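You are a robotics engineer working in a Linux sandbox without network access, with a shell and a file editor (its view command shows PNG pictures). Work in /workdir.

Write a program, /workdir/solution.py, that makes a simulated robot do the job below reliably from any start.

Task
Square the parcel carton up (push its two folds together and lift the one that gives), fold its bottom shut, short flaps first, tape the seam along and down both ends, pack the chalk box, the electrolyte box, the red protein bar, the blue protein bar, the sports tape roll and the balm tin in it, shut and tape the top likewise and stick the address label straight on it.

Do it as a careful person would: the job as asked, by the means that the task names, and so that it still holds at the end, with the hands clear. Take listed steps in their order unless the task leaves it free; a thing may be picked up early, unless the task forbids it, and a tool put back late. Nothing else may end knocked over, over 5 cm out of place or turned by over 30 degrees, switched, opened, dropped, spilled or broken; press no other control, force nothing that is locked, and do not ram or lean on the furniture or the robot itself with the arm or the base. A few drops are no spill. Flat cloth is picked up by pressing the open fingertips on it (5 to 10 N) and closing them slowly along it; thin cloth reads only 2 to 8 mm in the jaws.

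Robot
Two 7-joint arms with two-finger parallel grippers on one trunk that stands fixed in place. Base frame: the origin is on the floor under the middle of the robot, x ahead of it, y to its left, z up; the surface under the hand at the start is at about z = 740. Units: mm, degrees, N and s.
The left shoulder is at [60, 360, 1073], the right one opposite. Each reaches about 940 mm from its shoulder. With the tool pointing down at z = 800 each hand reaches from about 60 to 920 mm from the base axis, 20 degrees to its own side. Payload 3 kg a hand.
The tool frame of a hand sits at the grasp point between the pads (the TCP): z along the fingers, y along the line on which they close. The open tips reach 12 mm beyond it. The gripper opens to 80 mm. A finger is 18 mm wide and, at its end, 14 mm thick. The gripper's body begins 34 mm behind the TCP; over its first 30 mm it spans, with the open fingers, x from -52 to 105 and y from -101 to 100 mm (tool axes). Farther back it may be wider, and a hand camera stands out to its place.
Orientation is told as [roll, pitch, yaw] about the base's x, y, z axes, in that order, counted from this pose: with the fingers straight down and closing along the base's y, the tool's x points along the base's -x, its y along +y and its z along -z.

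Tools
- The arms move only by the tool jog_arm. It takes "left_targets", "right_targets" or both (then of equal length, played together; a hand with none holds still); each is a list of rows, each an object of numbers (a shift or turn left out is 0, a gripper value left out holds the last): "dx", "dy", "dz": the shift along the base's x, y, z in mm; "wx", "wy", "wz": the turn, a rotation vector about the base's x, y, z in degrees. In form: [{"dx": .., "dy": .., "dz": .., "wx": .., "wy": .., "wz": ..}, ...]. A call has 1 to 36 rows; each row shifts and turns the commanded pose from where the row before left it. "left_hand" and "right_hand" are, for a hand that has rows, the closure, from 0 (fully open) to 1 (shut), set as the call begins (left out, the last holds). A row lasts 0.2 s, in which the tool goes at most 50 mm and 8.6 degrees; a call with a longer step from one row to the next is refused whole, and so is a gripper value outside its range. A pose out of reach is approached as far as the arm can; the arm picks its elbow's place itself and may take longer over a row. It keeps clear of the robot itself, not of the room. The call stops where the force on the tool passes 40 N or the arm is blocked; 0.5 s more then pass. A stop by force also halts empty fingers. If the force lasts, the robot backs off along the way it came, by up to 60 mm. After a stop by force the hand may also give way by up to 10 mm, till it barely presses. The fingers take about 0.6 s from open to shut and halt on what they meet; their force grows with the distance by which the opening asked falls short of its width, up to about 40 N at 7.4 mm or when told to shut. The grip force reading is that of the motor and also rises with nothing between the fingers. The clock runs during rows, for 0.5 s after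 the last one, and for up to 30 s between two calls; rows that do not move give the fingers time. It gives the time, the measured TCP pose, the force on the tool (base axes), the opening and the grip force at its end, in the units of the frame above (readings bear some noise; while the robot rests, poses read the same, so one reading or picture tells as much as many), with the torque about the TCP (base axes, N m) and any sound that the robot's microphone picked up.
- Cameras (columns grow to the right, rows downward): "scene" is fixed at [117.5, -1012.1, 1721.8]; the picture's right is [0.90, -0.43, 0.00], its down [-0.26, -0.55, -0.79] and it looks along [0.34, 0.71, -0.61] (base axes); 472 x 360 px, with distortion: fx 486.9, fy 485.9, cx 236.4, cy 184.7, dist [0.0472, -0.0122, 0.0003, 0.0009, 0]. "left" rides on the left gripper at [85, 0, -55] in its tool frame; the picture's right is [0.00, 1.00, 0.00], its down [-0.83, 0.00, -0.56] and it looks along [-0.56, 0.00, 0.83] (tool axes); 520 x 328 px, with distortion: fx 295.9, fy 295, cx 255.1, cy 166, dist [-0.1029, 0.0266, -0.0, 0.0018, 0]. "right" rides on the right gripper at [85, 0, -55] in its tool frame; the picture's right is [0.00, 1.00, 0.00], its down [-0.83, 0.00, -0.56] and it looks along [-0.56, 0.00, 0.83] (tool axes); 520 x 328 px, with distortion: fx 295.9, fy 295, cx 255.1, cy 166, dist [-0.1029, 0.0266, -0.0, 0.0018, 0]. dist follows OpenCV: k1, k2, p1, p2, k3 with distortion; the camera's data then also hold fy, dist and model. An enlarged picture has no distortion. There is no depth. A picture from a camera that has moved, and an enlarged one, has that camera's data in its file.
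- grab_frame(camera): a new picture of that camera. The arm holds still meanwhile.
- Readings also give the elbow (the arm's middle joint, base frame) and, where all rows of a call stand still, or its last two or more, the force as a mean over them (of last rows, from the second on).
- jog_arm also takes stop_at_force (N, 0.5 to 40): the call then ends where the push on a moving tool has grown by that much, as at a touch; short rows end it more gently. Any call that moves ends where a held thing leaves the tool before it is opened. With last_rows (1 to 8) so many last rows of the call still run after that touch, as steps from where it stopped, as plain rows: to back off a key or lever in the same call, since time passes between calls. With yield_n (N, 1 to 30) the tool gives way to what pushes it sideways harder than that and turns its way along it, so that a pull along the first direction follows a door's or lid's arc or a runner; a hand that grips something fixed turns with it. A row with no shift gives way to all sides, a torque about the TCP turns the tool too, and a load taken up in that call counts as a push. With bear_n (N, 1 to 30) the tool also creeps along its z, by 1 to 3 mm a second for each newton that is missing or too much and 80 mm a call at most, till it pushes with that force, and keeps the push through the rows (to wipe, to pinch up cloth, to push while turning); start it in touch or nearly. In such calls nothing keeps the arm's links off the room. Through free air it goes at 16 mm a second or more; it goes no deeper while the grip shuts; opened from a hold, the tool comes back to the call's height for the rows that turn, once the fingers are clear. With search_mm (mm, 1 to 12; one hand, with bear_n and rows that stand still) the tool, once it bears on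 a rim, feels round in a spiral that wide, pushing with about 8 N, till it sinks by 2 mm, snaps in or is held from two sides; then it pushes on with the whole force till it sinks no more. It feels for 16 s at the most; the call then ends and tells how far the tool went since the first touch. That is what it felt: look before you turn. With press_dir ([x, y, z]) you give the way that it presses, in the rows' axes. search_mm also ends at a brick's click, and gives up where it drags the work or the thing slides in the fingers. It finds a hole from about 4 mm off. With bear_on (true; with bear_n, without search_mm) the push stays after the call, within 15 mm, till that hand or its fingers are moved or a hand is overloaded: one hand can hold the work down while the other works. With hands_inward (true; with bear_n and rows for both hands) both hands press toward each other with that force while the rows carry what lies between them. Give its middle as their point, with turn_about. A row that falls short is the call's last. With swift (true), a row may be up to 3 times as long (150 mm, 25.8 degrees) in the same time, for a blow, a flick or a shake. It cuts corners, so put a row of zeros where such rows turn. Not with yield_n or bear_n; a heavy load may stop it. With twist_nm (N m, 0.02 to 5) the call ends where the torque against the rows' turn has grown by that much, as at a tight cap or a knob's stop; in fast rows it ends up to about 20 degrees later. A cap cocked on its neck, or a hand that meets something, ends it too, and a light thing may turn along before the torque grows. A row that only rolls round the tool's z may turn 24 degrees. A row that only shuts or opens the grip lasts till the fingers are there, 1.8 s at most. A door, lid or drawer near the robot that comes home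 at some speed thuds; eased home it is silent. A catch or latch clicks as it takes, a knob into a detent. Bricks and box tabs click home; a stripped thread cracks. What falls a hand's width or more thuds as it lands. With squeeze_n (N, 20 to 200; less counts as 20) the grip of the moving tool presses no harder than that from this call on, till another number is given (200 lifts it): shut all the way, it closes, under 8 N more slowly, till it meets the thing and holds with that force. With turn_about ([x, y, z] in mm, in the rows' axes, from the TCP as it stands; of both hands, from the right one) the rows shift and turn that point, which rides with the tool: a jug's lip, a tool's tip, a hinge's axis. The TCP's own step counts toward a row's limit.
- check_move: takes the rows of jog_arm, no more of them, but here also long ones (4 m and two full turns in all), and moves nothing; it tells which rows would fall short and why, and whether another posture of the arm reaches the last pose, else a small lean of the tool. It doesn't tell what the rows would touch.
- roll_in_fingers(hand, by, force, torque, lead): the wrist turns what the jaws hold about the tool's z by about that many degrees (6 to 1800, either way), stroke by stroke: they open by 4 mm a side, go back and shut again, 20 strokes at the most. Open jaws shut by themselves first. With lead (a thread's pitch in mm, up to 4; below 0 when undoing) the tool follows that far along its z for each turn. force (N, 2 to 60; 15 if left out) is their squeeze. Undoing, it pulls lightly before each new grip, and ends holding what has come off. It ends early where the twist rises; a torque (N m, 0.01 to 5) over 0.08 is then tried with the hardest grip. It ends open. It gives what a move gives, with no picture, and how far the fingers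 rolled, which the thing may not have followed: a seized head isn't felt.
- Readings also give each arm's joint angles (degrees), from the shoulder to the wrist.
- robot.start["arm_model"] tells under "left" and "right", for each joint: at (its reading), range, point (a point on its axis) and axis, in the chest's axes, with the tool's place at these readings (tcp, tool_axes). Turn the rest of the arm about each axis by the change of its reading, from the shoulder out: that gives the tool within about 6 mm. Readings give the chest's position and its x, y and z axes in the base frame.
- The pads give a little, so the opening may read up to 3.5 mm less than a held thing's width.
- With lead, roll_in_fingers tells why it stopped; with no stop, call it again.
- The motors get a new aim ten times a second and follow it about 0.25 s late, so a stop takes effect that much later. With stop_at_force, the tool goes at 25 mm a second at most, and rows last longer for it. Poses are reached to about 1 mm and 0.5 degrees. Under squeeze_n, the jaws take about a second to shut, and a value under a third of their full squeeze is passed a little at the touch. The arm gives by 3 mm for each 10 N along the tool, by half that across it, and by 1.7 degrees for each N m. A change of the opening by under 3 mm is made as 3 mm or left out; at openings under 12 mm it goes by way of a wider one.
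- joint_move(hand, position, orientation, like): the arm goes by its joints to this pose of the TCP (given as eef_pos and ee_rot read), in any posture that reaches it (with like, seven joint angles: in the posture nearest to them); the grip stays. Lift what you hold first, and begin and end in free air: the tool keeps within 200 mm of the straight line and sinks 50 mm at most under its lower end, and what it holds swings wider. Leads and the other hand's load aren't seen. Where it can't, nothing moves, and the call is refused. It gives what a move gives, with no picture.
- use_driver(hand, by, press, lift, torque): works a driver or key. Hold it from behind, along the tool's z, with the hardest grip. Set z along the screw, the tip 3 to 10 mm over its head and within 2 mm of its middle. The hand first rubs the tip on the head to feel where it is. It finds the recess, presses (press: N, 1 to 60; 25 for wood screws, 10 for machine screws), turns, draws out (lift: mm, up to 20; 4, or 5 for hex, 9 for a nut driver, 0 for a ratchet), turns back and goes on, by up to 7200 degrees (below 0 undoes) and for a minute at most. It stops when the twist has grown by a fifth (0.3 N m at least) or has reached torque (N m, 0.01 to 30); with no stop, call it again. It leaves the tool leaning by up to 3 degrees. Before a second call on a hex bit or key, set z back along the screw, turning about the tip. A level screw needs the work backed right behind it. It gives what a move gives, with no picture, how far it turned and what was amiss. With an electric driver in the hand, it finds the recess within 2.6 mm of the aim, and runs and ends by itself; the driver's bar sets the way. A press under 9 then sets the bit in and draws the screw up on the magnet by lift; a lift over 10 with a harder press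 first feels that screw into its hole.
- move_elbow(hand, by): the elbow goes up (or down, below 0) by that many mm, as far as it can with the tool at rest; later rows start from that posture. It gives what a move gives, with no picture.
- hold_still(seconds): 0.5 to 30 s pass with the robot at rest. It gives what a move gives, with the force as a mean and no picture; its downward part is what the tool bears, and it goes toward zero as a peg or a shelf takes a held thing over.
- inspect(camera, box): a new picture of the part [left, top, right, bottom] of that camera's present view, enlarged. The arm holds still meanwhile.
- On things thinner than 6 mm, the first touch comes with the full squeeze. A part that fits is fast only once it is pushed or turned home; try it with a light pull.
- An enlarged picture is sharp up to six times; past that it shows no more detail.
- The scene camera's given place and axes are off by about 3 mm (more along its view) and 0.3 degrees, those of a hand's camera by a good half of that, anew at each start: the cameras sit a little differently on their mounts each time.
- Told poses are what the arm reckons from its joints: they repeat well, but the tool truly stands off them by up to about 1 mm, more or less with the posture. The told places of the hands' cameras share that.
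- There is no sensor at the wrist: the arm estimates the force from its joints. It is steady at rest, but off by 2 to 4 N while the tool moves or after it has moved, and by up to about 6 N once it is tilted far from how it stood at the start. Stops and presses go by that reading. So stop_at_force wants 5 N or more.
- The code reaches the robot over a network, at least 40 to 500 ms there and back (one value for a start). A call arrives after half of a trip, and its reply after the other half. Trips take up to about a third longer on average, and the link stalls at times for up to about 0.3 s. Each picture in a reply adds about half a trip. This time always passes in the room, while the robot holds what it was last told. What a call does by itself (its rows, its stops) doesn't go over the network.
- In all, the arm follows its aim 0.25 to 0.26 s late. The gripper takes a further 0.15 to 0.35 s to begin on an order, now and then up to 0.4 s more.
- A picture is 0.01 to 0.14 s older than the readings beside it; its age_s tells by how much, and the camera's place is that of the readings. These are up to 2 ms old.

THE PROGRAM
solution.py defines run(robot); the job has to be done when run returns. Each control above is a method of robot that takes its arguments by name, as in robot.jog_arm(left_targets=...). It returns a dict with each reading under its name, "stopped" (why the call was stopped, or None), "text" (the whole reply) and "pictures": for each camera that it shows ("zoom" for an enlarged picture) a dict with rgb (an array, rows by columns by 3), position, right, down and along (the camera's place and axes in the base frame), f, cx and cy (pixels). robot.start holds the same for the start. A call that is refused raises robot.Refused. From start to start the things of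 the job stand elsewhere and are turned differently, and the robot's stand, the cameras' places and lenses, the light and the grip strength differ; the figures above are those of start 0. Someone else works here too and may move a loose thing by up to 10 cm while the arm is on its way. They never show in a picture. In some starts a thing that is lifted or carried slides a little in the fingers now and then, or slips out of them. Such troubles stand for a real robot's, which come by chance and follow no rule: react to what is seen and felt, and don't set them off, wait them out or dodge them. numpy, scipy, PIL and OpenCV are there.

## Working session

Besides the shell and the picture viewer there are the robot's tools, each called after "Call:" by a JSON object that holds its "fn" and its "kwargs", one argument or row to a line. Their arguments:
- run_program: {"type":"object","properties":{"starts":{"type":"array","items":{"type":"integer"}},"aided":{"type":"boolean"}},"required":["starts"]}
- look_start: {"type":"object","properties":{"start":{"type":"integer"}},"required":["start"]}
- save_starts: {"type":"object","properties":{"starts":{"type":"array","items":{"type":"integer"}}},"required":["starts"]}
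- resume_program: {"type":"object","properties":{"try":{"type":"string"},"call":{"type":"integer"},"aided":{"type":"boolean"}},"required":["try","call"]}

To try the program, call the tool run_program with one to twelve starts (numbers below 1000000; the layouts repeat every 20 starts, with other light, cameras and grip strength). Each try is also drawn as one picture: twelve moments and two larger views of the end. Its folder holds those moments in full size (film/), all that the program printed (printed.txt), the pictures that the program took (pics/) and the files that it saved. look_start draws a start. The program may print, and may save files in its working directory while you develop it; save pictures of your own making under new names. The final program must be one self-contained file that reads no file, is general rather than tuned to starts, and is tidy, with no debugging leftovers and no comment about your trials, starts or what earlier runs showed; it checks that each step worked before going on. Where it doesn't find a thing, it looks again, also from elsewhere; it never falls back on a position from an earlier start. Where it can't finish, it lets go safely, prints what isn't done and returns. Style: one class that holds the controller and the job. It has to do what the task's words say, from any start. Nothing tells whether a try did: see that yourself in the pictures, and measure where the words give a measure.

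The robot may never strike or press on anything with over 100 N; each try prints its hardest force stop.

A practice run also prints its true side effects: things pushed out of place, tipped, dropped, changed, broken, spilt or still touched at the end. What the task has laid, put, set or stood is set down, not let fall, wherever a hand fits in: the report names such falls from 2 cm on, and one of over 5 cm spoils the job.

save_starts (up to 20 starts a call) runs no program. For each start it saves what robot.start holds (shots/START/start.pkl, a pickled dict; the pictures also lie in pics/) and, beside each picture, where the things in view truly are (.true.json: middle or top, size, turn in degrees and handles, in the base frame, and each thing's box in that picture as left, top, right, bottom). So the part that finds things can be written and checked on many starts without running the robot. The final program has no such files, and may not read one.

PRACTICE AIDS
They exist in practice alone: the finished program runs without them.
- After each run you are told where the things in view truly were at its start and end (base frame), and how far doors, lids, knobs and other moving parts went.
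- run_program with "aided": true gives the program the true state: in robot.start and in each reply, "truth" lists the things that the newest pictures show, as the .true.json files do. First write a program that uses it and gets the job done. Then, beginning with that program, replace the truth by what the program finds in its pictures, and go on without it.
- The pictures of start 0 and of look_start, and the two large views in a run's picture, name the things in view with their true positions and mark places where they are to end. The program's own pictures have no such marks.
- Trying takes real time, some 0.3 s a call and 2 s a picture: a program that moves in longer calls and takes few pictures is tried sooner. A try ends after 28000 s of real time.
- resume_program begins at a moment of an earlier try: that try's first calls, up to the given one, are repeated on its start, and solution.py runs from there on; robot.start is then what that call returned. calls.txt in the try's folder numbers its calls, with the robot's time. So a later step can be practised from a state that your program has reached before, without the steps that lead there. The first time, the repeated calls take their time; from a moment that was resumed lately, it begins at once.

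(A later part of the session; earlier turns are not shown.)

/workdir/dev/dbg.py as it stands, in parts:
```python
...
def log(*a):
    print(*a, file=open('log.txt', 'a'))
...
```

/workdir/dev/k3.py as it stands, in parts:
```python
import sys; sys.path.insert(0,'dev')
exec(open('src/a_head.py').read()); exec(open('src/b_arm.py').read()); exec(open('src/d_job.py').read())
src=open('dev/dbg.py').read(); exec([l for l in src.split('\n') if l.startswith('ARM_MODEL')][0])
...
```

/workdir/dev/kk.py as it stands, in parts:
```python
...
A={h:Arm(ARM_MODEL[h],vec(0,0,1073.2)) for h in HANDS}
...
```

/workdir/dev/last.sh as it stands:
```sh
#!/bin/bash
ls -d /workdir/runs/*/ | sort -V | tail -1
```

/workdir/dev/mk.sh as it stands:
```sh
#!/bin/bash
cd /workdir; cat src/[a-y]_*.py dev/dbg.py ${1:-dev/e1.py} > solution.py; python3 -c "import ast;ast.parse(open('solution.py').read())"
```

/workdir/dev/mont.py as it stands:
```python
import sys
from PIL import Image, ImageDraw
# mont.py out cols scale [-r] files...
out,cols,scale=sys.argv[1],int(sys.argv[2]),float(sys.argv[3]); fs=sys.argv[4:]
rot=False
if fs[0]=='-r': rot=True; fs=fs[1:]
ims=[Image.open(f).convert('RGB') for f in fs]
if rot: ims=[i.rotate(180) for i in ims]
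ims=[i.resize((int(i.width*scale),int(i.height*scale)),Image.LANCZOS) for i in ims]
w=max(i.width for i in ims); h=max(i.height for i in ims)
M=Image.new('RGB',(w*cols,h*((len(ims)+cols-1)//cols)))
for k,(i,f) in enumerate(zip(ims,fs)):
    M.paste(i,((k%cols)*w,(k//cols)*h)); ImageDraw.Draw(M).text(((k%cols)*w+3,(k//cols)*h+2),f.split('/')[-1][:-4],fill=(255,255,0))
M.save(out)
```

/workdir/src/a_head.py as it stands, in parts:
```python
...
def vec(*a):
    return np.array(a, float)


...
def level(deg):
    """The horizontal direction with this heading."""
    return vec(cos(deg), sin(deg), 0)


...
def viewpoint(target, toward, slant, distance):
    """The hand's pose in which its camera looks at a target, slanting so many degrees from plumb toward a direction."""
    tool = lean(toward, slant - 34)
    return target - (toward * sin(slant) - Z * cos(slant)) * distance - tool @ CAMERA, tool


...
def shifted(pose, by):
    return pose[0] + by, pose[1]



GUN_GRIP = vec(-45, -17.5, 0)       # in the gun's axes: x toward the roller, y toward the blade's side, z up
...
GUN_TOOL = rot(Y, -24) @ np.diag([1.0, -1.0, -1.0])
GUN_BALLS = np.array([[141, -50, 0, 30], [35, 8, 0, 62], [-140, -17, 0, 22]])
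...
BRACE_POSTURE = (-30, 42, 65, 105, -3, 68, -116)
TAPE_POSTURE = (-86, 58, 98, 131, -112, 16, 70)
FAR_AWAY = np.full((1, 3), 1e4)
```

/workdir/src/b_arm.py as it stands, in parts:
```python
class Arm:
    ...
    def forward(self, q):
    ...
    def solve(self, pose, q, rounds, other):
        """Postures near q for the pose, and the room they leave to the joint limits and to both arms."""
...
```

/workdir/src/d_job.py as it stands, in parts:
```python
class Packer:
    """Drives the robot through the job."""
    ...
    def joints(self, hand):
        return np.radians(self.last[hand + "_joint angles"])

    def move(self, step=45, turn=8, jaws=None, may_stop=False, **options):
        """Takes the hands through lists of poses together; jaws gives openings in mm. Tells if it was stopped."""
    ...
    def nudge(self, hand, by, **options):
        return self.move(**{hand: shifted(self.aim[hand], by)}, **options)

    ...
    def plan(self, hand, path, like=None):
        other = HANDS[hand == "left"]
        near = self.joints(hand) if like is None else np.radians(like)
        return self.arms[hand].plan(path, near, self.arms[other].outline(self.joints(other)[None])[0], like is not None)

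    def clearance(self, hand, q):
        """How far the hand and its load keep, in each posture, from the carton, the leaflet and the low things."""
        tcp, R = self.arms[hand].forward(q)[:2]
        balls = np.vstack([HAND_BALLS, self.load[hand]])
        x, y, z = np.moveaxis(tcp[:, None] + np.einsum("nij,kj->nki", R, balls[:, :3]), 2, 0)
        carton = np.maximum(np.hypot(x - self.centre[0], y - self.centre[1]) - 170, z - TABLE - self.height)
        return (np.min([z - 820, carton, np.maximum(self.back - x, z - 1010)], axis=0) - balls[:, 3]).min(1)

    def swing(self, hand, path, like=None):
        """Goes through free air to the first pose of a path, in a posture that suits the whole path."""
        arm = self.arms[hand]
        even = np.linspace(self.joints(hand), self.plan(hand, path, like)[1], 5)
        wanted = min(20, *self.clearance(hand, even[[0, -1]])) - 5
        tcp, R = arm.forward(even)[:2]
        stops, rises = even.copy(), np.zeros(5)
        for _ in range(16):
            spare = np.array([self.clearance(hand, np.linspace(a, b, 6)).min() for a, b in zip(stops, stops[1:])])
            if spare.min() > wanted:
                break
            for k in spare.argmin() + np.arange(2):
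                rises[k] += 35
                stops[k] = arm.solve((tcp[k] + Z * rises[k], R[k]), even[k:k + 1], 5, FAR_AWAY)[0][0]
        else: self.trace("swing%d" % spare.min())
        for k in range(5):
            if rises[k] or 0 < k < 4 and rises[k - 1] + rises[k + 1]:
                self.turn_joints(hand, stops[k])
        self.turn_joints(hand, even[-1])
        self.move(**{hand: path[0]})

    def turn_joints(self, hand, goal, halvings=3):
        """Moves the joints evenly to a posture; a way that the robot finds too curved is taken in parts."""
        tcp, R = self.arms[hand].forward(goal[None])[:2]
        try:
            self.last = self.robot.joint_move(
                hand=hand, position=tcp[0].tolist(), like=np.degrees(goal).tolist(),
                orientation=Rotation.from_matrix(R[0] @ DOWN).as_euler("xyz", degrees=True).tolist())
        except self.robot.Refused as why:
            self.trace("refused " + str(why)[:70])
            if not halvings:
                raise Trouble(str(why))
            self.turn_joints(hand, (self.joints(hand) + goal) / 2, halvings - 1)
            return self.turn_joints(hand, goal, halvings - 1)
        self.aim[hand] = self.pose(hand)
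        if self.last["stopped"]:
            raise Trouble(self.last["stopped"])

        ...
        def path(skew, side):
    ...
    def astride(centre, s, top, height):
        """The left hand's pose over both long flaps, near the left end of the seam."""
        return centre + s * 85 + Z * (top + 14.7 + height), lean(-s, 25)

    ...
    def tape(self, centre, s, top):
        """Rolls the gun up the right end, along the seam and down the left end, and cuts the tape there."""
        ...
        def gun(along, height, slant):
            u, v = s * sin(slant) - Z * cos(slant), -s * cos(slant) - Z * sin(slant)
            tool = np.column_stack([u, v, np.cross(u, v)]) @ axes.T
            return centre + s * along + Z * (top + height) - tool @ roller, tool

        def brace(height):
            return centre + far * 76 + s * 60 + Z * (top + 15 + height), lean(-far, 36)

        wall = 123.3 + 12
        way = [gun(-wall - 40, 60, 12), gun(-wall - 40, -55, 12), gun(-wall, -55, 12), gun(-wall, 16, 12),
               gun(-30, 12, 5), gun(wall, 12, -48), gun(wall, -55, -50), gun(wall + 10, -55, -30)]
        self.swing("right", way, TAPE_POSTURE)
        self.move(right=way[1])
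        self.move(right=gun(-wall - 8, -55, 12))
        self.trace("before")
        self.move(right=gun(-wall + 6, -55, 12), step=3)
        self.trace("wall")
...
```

View /tmp/m.png

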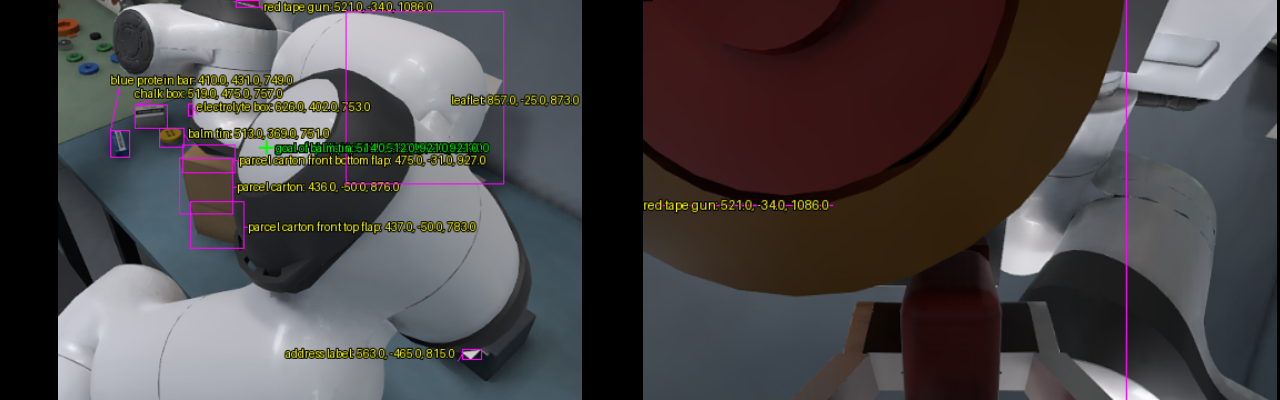

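```bash
cd /workdir
python3 - <<'E'
s=open('src/d_job.py').read()
a=s.index('        wall = 123.3 + 12'); 
s=s[:a]+'''        def roll(step, *stations):
            """Moves the roller on straight lines through (along, height, slant) stations."""
            poses = []
            for station in stations:
                n = int(np.ceil(max(abs(vec(*station) - at) / (step, step, 3)))) or 1
                poses += [gun(*p) for p in np.linspace(at, station, n + 1)[1:]]
                at[:] = station
            self.move(right=poses)

        wall = 123.3 + 12
        at = vec(-wall - 40, 60, 12)
        if getattr(self,"skip",0): at[:]=(-10,10,5); self.aim["right"]=gun(*at)
        else:
            self.swing("right", [gun(*at), gun(-wall, -55, 12), gun(-wall, 12, 12), gun(0, 12, 0), gun(wall, 12, -48),
                                 gun(wall, -55, -50), gun(wall + 10, -55, -30)], TAPE_POSTURE)
            roll(30, (-wall - 40, -55, 12), (-wall - 10, -55, 12))
            roll(3, (-wall + 6, -55, 12))
            self.trace("wall")
            roll(6, (-wall + 6, -12, 12))
            self.trace("up")
            roll(4, (-wall + 5, 0, 12), (-wall + 6, 9, 12), (-wall + 12, 12, 12), (-wall + 22, 10, 12))
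            roll(12, (-20, 10, 5))
            self.trace("top")
        self.move(left=shifted(self.astride(centre, s, top, 70), s * 40))
        self.swing("left", [shifted(brace(70), s * 30), brace(0)], BRACE_POSTURE)
        self.move(left=brace(15))
        self.move(left=brace(-8), step=4)
        self.trace("brace")
        roll(10, (wall - 14, 10, -46))
        self.trace("end")
        roll(4, (wall - 7, 9, -48), (wall - 2, 4, -50), (wall - 4, -5, -50), (wall - 6, -15, -50))
        self.trace("corner")
        roll(6, (wall - 6, -55, -50))
        self.trace("down")
        roll(4, (wall - 5, -55, -40))
        self.trace("cut40")
        roll(4, (wall - 2, -55, -30))
        self.trace("cut30")
        roll(4, (wall + 2, -55, -20))
        self.trace("cut20")
        roll(8, (wall + 50, -55, -25))
        self.trace("away")
        roll(15, (wall + 70, 70, -25))
        self.trace("off")
'''
open('src/d_job.py','w').write(s)
E
cat > dev/e1.py <<'E'
TORQUE=('right',)
def run(robot):
    b=Packer(robot); c=vec(512,-13,740); s=level(116); b.centre=c; b.height=190; b.skip=1
    b.aim['left']=b.astride(c,s,189,-7)
    try:
        b.tape(c,s,189)
        b.nudge('left',Z*60+Y*20+X*40)
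        b.swing('right',[shifted(b.aim['right'],-s*420+Z*40)],TAPE_POSTURE)
        b.swing('left',[viewpoint(c+s*123+Z*160,-s,55,260)]); b.trace('leftend','left')
        b.swing('left',[viewpoint(c+Z*189,-s,25,330)]); b.trace('topview','left')
    except Trouble as t: log('TROUBLE',t); b.trace('x')
E
dev/mk.sh
```

```text
(no output)
```

Call:
{"fn": "resume_program", "kwargs": {
  "try": "064_start24",
  "call": 123,
  "aided": true
}}

```text
start 24: the program ran to its end; ended at 366 s after 31 calls; force stops 0; side effects: parcel gun is still touched; picture: runs/066_start24/film.png
truly, at the start (base frame, mm): parcel carton middle [488.0, 65.0, 742.0], turned -90.0 degrees; chalk box middle [519.0, 475.0, 757.0], turned 150.0 degrees; parcel carton inside top [443.0, 65.0, 828.0], turned -90.0 degrees; electrolyte box middle [626.0, 402.0, 753.0], turned -99.0 degrees; red protein bar middle [570.0, 239.0, 749.0], turned -102.0 degrees; blue protein bar middle [410.0, 431.0, 749.0], turned -109.0 degrees; sports tape roll middle [677.0, 268.0, 752.0], turned -38.0 degrees; balm tin middle [513.0, 369.0, 751.0], turned -104.0 degrees; address label middle [563.0, -465.0, 815.0], turned -90.0 degrees; parcel carton back top flap middle [582.0, -105.0, 752.0], turned to 0.0 degrees (shut 90.0, open 0.0); parcel carton back wall middle [488.0, -105.0, 752.0], turned to 178.0 degrees (shut 90.0, open 0.0); parcel carton front top flap middle [582.0, 65.0, 742.0], turned to 0.0 degrees (shut 90.0, open 0.0); parcel carton left top flap middle [578.0, 100.0, 749.0], turned to 0.0 degrees (shut 90.0, open 0.0); parcel carton left wall middle [488.0, 100.0, 749.0], turned to 2.0 degrees (shut 90.0, open 0.0); parcel carton right wall middle [488.0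, -140.0, 745.0], turned to 2.0 degrees (shut 90.0, open 0.0); parcel carton back bottom flap middle [394.0, -105.0, 752.0], turned to 0.0 degrees (shut 90.0, open 0.0)
truly, at the end (base frame, mm): parcel carton middle [437.0, -51.0, 876.0], turned -64.0 degrees; chalk box middle [519.0, 475.0, 757.0], turned 150.0 degrees; parcel carton inside top [515.0, -12.0, 921.0], turned -64.0 degrees; electrolyte box middle [626.0, 402.0, 753.0], turned -99.0 degrees; red protein bar middle [570.0, 239.0, 749.0], turned -102.0 degrees; blue protein bar middle [410.0, 431.0, 749.0], turned -109.0 degrees; sports tape roll middle [677.0, 268.0, 752.0], turned -38.0 degrees; balm tin middle [513.0, 369.0, 751.0], turned -104.0 degrees; address label middle [563.0, -465.0, 815.0], turned -90.0 degrees; red tape gun middle [600.0, -194.0, 1187.0], turned -65.0 degrees; parcel carton left bottom flap middle [480.0, 58.0, 923.0], turned to 90.0 degrees (shut 90.0, open 0.0); parcel carton front bottom flap middle [476.0, -31.0, 927.0], turned to 90.2 degrees (shut 90.0, open 0.0); parcel carton back bottom flap middle [554.0, 7.0, 927.0], turned to 90.2 degrees (shut 90.0, open 0.0); parcel carton right bottom flap middle [550.0, -83.0, 923.0], turned to 90.0 degrees (shut 90.0, open 0.0); parcel carton left wall middle [461.0, 97.0, 876.0], turned to 89.9 degrees (shut 90.0, open 0.0); parcel carton back wall middle [593.0, 26.0, 876.0], turned to 90.1 degrees (shut 90.0, open 0.0)
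truly, parts that move: parcel carton back top flap turns from 90 (shut) to 0 (open) degrees: 0 at the start, 0 to 1.8 on the way, 1.8 at the end; parcel carton back wall turns from 90 (shut) to 0 (open) degrees: 178 at the start, 90.1 to 178 on the way, 90.1 at the end; parcel carton front top flap turns from 90 (shut) to 0 (open) degrees: 0 at the start, 0 to 1.1 on the way, 0.3 at the end; parcel carton left top flap turns from 90 (shut) to 0 (open) degrees: 0 at the start, 0 to 0 on the way, 0 at the end; parcel carton left wall turns from 90 (shut) to 0 (open) degrees: 2 at the start, 2 to 89.9 on the way, 89.9 at the end; parcel carton right wall turns from 90 (shut) to 0 (open) degrees: 2 at the start, 2 to 89.9 on the way, 89.9 at the end; parcel carton back bottom flap turns from 90 (shut) to 0 (open) degrees: 0 at the start, 0 to 90.3 on the way, 90.2 at the end; parcel carton left bottom flap turns from 90 (shut) to 0 (open) degrees: 90 at the start, 90 to 90 on the way, 90 at the end
```

```bash
cd /workdir && d=$(dev/last.sh); sed 's/ kw=[0-9]*//; s/ lbf=90//; s/ rbf=90//; s/ [lr]w=90//g' $d/log.txt; python3 dev/mont.py /tmp/m.png 2 1.3 $d/t*leftend.png $d/t*topview.png
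```

```text
brace t327 [435, -50, 876] -64.0 90 fbf=90 kbf=90 L [-5,3,23] o66.0 m55 R [2,-2,2] T[0.48,0.25,0.19] o22.0 m29
end t332 [435, -50, 876] -64.0 90 fbf=90 kbf=90 L [-4,3,23] o66.0 m55 R [1,0,2] T[-0.15,0.1,0.17] o22.0 m48 heard: rip, rip, rip
corner t335 [436, -51, 876] -64.0 90 fbf=90 kbf=90 L [-3,2,22] o66.0 m55 R [0,2,-2] T[0.79,0.65,0.14] o22.0 m47 heard: rip
down t338 [436, -51, 876] -64.0 90 fbf=90 kbf=90 L [-2,2,22] o66.0 m55 R [0,3,-2] T[0.73,0.64,0.09] o22.0 m44 heard: rip
cut40 t340 [436, -51, 876] -64.0 90 fbf=90 kbf=90 L [-3,1,22] o66.0 m55 R [-2,4,-4] T[0.85,0.39,-0.08] o22.0 m37 heard: snap
cut30 t342 [436, -52, 876] -64.0 90 fbf=90 kbf=90 L [-2,0,22] o66.0 m55 R [-3,6,-2] T[0.89,0.47,-0.04] o22.0 m29
cut20 t345 [436, -52, 876] -64.0 90 fbf=90 kbf=90 L [-2,0,21] o66.0 m55 R [-3,10,9] T[0.98,0.6,0.04] o22.2 m21
away t347 [436, -52, 876] -64.0 90 fbf=90 kbf=90 L [-2,-1,21] o66.0 m55 R [0,-2,-4] T[0.37,0.09,0.13] o22.2 m27
off t350 [436, -52, 876] -64.0 90 fbf=90 kbf=90 L [-2,0,22] o66.0 m55 R [0,-2,-5] T[0.4,0.0,0.11] o22.0 m40
leftend t361 [437, -51, 876] -64.0 90 fbf=90 kbf=90 ktf=2 L [0,-1,1] o66.0 m15 R [1,-1,-5] T[0.26,0.15,0.02] o22.0 m37
topview t365 [437, -51, 876] -64.0 90 fbf=90 kbf=90 L [-2,1,0] o66.0 m69 R [0,-1,-5] T[0.35,0.06,0.08] o22.0 m37
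```

View /tmp/m.png

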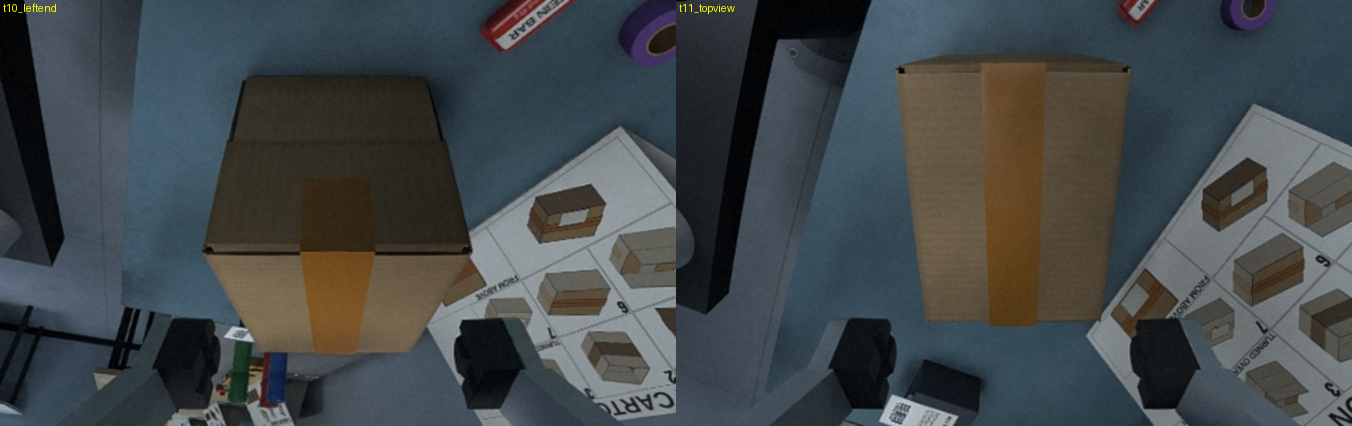

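```bash
cd /workdir
grep -n "" runs/066_start24/calls.txt | tail -16 | tr '\n' ';'
python3 - <<'E'
s=open('src/d_job.py').read()
a=s.index('    def swing('); b=s.index('    def turn_joints(')
s=s[:a]+'''    def detour(self, hand, start, goal):
        """Postures that lead from start to goal; the hand is raised where the even way would graze something."""
        arm, even = self.arms[hand], np.linspace(start, goal, 5)
        wanted = min(20, *self.clearance(hand, even[[0, -1]])) - 5
        tcp, R = arm.forward(even)[:2]
        stops, rises = even.copy(), np.zeros(5)
        for _ in range(20):
            spare = np.array([self.clearance(hand, np.linspace(a, b, 6)).min() for a, b in zip(stops, stops[1:])])
            if spare.min() > wanted:
                break
            pair = spare.argmin() + np.arange(2)
            k = pair[self.clearance(hand, stops[pair]).argmin()]
            rises[k] += 35
            stops[k] = arm.solve((tcp[k] + Z * rises[k], R[k]), stops[k:k + 1], 3, FAR_AWAY)[0][0]
        else: self.trace("swing%d" % spare.min())
        return [stops[k] for k in range(5) if rises[k] or 0 < k < 4 and rises[k - 1] + rises[k + 1]] + [goal]

    def swing(self, hand, path, like=None):
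        """Goes through free air to the first pose of a path, in a posture that suits the whole path."""
        for posture in self.detour(hand, self.joints(hand), self.plan(hand, path, like)[1]):
            self.turn_joints(hand, posture)
        self.move(**{hand: path[0]})

'''+s[b:]
s=s.replace('''        roll(4, (wall - 5, -55, -40))
        self.trace("cut40")
        roll(4, (wall - 2, -55, -30))
        self.trace("cut30")
        roll(4, (wall + 2, -55, -20))
        self.trace("cut20")
        roll(8, (wall + 50, -55, -25))
        self.trace("away")
        roll(15, (wall + 70, 70, -25))
''','''        roll(4, (wall - 5, -55, -40), (wall - 3, -55, -34))
        self.trace("cut")
        roll(10, (wall + 30, -55, -34))
        roll(20, (wall + 30, 90, -25))
''')
open('src/d_job.py','w').write(s)
E
cat > /tmp/k.py <<'E'
exec(open('dev/kk.py').read())
b=Packer.__new__(Packer); b.arms=A; b.load={'right':np.c_[(GUN_BALLS[:, :3] - GUN_GRIP) @ GUN_TOOL, GUN_BALLS[:, 3]]}; b.centre=vec(512,-13,740); b.height=190; b.back=760; b.trace=print
for q0,q1 in (([10,-13,-17,169,-51,0,-138],[-88,59,100,132,-109,16,66]),([-27,17,23,146,-148,6,-40],[-88,59,100,132,-109,16,66]),([-88,59,100,132,-109,16,66],[-16,-3,5,159,-94,-6,-98]),([-56,22,50,133,-55,15,-140],[-81,54,91,122,-98,8,55])):
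    Q=np.array([np.radians(q0)]+b.detour('right',np.radians(q0),np.radians(q1)))
    print(np.c_[np.degrees(Q),A['right'].forward(Q)[0],b.clearance('right',Q)])
E
python3 /tmp/k.py
```

```text
139:139 342.8 s grab_frame;140:140 344.7 s jog_arm;141:141 344.9 s grab_frame;142:142 347.2 s jog_arm;143:143 347.6 s grab_frame;144:144 350.5 s jog_arm;145:145 350.7 s grab_frame;146:146 352.2 s jog_arm;147:147 355.4 s joint_move;148:148 356.4 s jog_arm;149:149 359.9 s joint_move;150:150 360.9 s jog_arm;151:151 361.3 s grab_frame;152:152 364.2 s joint_move;153:153 365.2 s jog_arm;154:154 365.5 s grab_frame;swing-50
[[  10.  -13.  -17.  169.  -51.    0. -138.  441. -325.  917.   35.]
 [   2.  -39.    7.  152.   -1.   54. -141.  439. -304. 1117.  112.]
 [-112.   47.  140.  141.  -31.   67.  -70.  448. -228. 1155.  134.]
 [ -78.   38.   89.  146.  -71.   16.   -3.  528. -160.  977.  -30.]
 [ -88.   59.  100.  132. -109.   16.   66.  626. -244. 1164.   28.]]
[[ -27.   17.   23.  146. -148.    6.  -40.  443. -326.  800.  -82.]
 [ -42.   20.   42.  144. -133.    2.  -15.  467. -255.  834.  -59.]
 [ -59.   29.   64.  140. -121.    5.   11.  516. -194.  893.  -72.]
 [ -73.   49.   81.  136. -119.   14.   39.  582. -182.  984.  -43.]
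 [ -88.   59.  100.  132. -109.   16.   66.  626. -244. 1164.   28.]]
swing-48
[[ -88.   59.  100.  132. -109.   16.   66.  626. -244. 1164.   28.]
 [ -75.   37.   82.  141.  -90.    7.   15.  555. -175.  986.  -32.]
 [-106.   51.  135.  139.  -36.   60.  -64.  480. -215. 1190.  149.]
 [  30.  -42.  -17.  149.  -14.   54. -126.  449. -284. 1148.  136.]
 [ -16.   -3.    5.  159.  -94.   -6.  -98.  444. -325.  892.   11.]]
[[ -56.   22.   50.  133.  -55.   15. -140.  634. -367.  915.  -90.]
 [ -81.   54.   91.  122.  -98.    8.   55.  684. -270. 1164.   10.]]
```

```bash
cd /workdir && ls && cat src/a_head.py
```

```text
dev
pics
runs
shots
solution.py
src
start0
"""Erects, packs, tapes and labels a parcel carton with two arms."""
import cv2
import numpy as np
from scipy.optimize import least_squares
from scipy.spatial.transform import Rotation

HANDS = ("left", "right")
X, Y, Z = np.eye(3)
DOWN = np.diag([-1.0, 1.0, -1.0])   # tool axes at roll = pitch = yaw = 0
TABLE = 740.0
CAMERA = np.array([85.0, 0, -55])   # in the tool's axes


class Trouble(Exception):
    """A step did not work."""


def vec(*a):
    return np.array(a, float)


def unit(v):
    return np.asarray(v, float) / np.linalg.norm(v)


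def sin(deg):
    return np.sin(np.radians(deg))


def cos(deg):
    return np.cos(np.radians(deg))


def level(deg):
    """The horizontal direction with this heading."""
    return vec(cos(deg), sin(deg), 0)


def heading(v):
    return float(np.degrees(np.arctan2(v[1], v[0])))


def wrap(deg, period=360):
    return (deg + period / 2) % period - period / 2


def rot(axis, deg):
    return Rotation.from_rotvec(unit(axis) * deg, degrees=True).as_matrix()


def frame(z, y):
    """Axes with this z, and y as near to the given one as may be."""
    z = unit(z)
    y = unit(y - z * (y @ z))
    return np.column_stack([np.cross(y, z), y, z])


def lean(toward, deg, camera_behind=True):
    """Fingers down, tips leaning toward a direction, jaws closing level; the camera ahead or behind."""
    y = np.cross(Z, toward)
    return frame(toward * sin(deg) - Z * cos(deg), y if camera_behind else -y)


def viewpoint(target, toward, slant, distance):
    """The hand's pose in which its camera looks at a target, slanting so many degrees from plumb toward a direction."""
    tool = lean(toward, slant - 34)
    return target - (toward * sin(slant) - Z * cos(slant)) * distance - tool @ CAMERA, tool


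def between(a, b, step, turn):
    """How many steps lead from pose a to pose b."""
    angle = np.degrees(Rotation.from_matrix(b[1] @ a[1].T).magnitude())
    return max(1, int(np.ceil(np.linalg.norm(b[0] - a[0]) / step)), int(np.ceil(angle / turn)))


def blend(a, b, n):
    """n poses that lead evenly from a to b."""
    turn = Rotation.from_matrix(b[1] @ a[1].T).as_rotvec()
    return [(a[0] + (b[0] - a[0]) * k, Rotation.from_rotvec(turn * k).as_matrix() @ a[1])
            for k in np.arange(1, n + 1) / n]


def shifted(pose, by):
    return pose[0] + by, pose[1]



GUN_GRIP = vec(-45, -17.5, 0)       # in the gun's axes: x toward the roller, y toward the blade's side, z up
GUN_ROLLER = vec(141.5, -50.5, 0)
GUN_TOOL = rot(Y, -24) @ np.diag([1.0, -1.0, -1.0])
GUN_BALLS = np.array([[141, -50, 0, 30], [35, 8, 0, 62], [-140, -17, 0, 22]])
HAND_BALLS = np.array([[0, 0, 0, 15], [0, 75, -68, 40], [0, -75, -68, 40], [92, 0, -65, 22], [0, 0, -130, 55],
                       [0, 0, -220, 75]])
BRACE_POSTURE = (-30, 42, 65, 105, -3, 68, -116)
TAPE_POSTURE = (-86, 58, 98, 131, -112, 16, 70)
FAR_AWAY = np.full((1, 3), 1e4)
```

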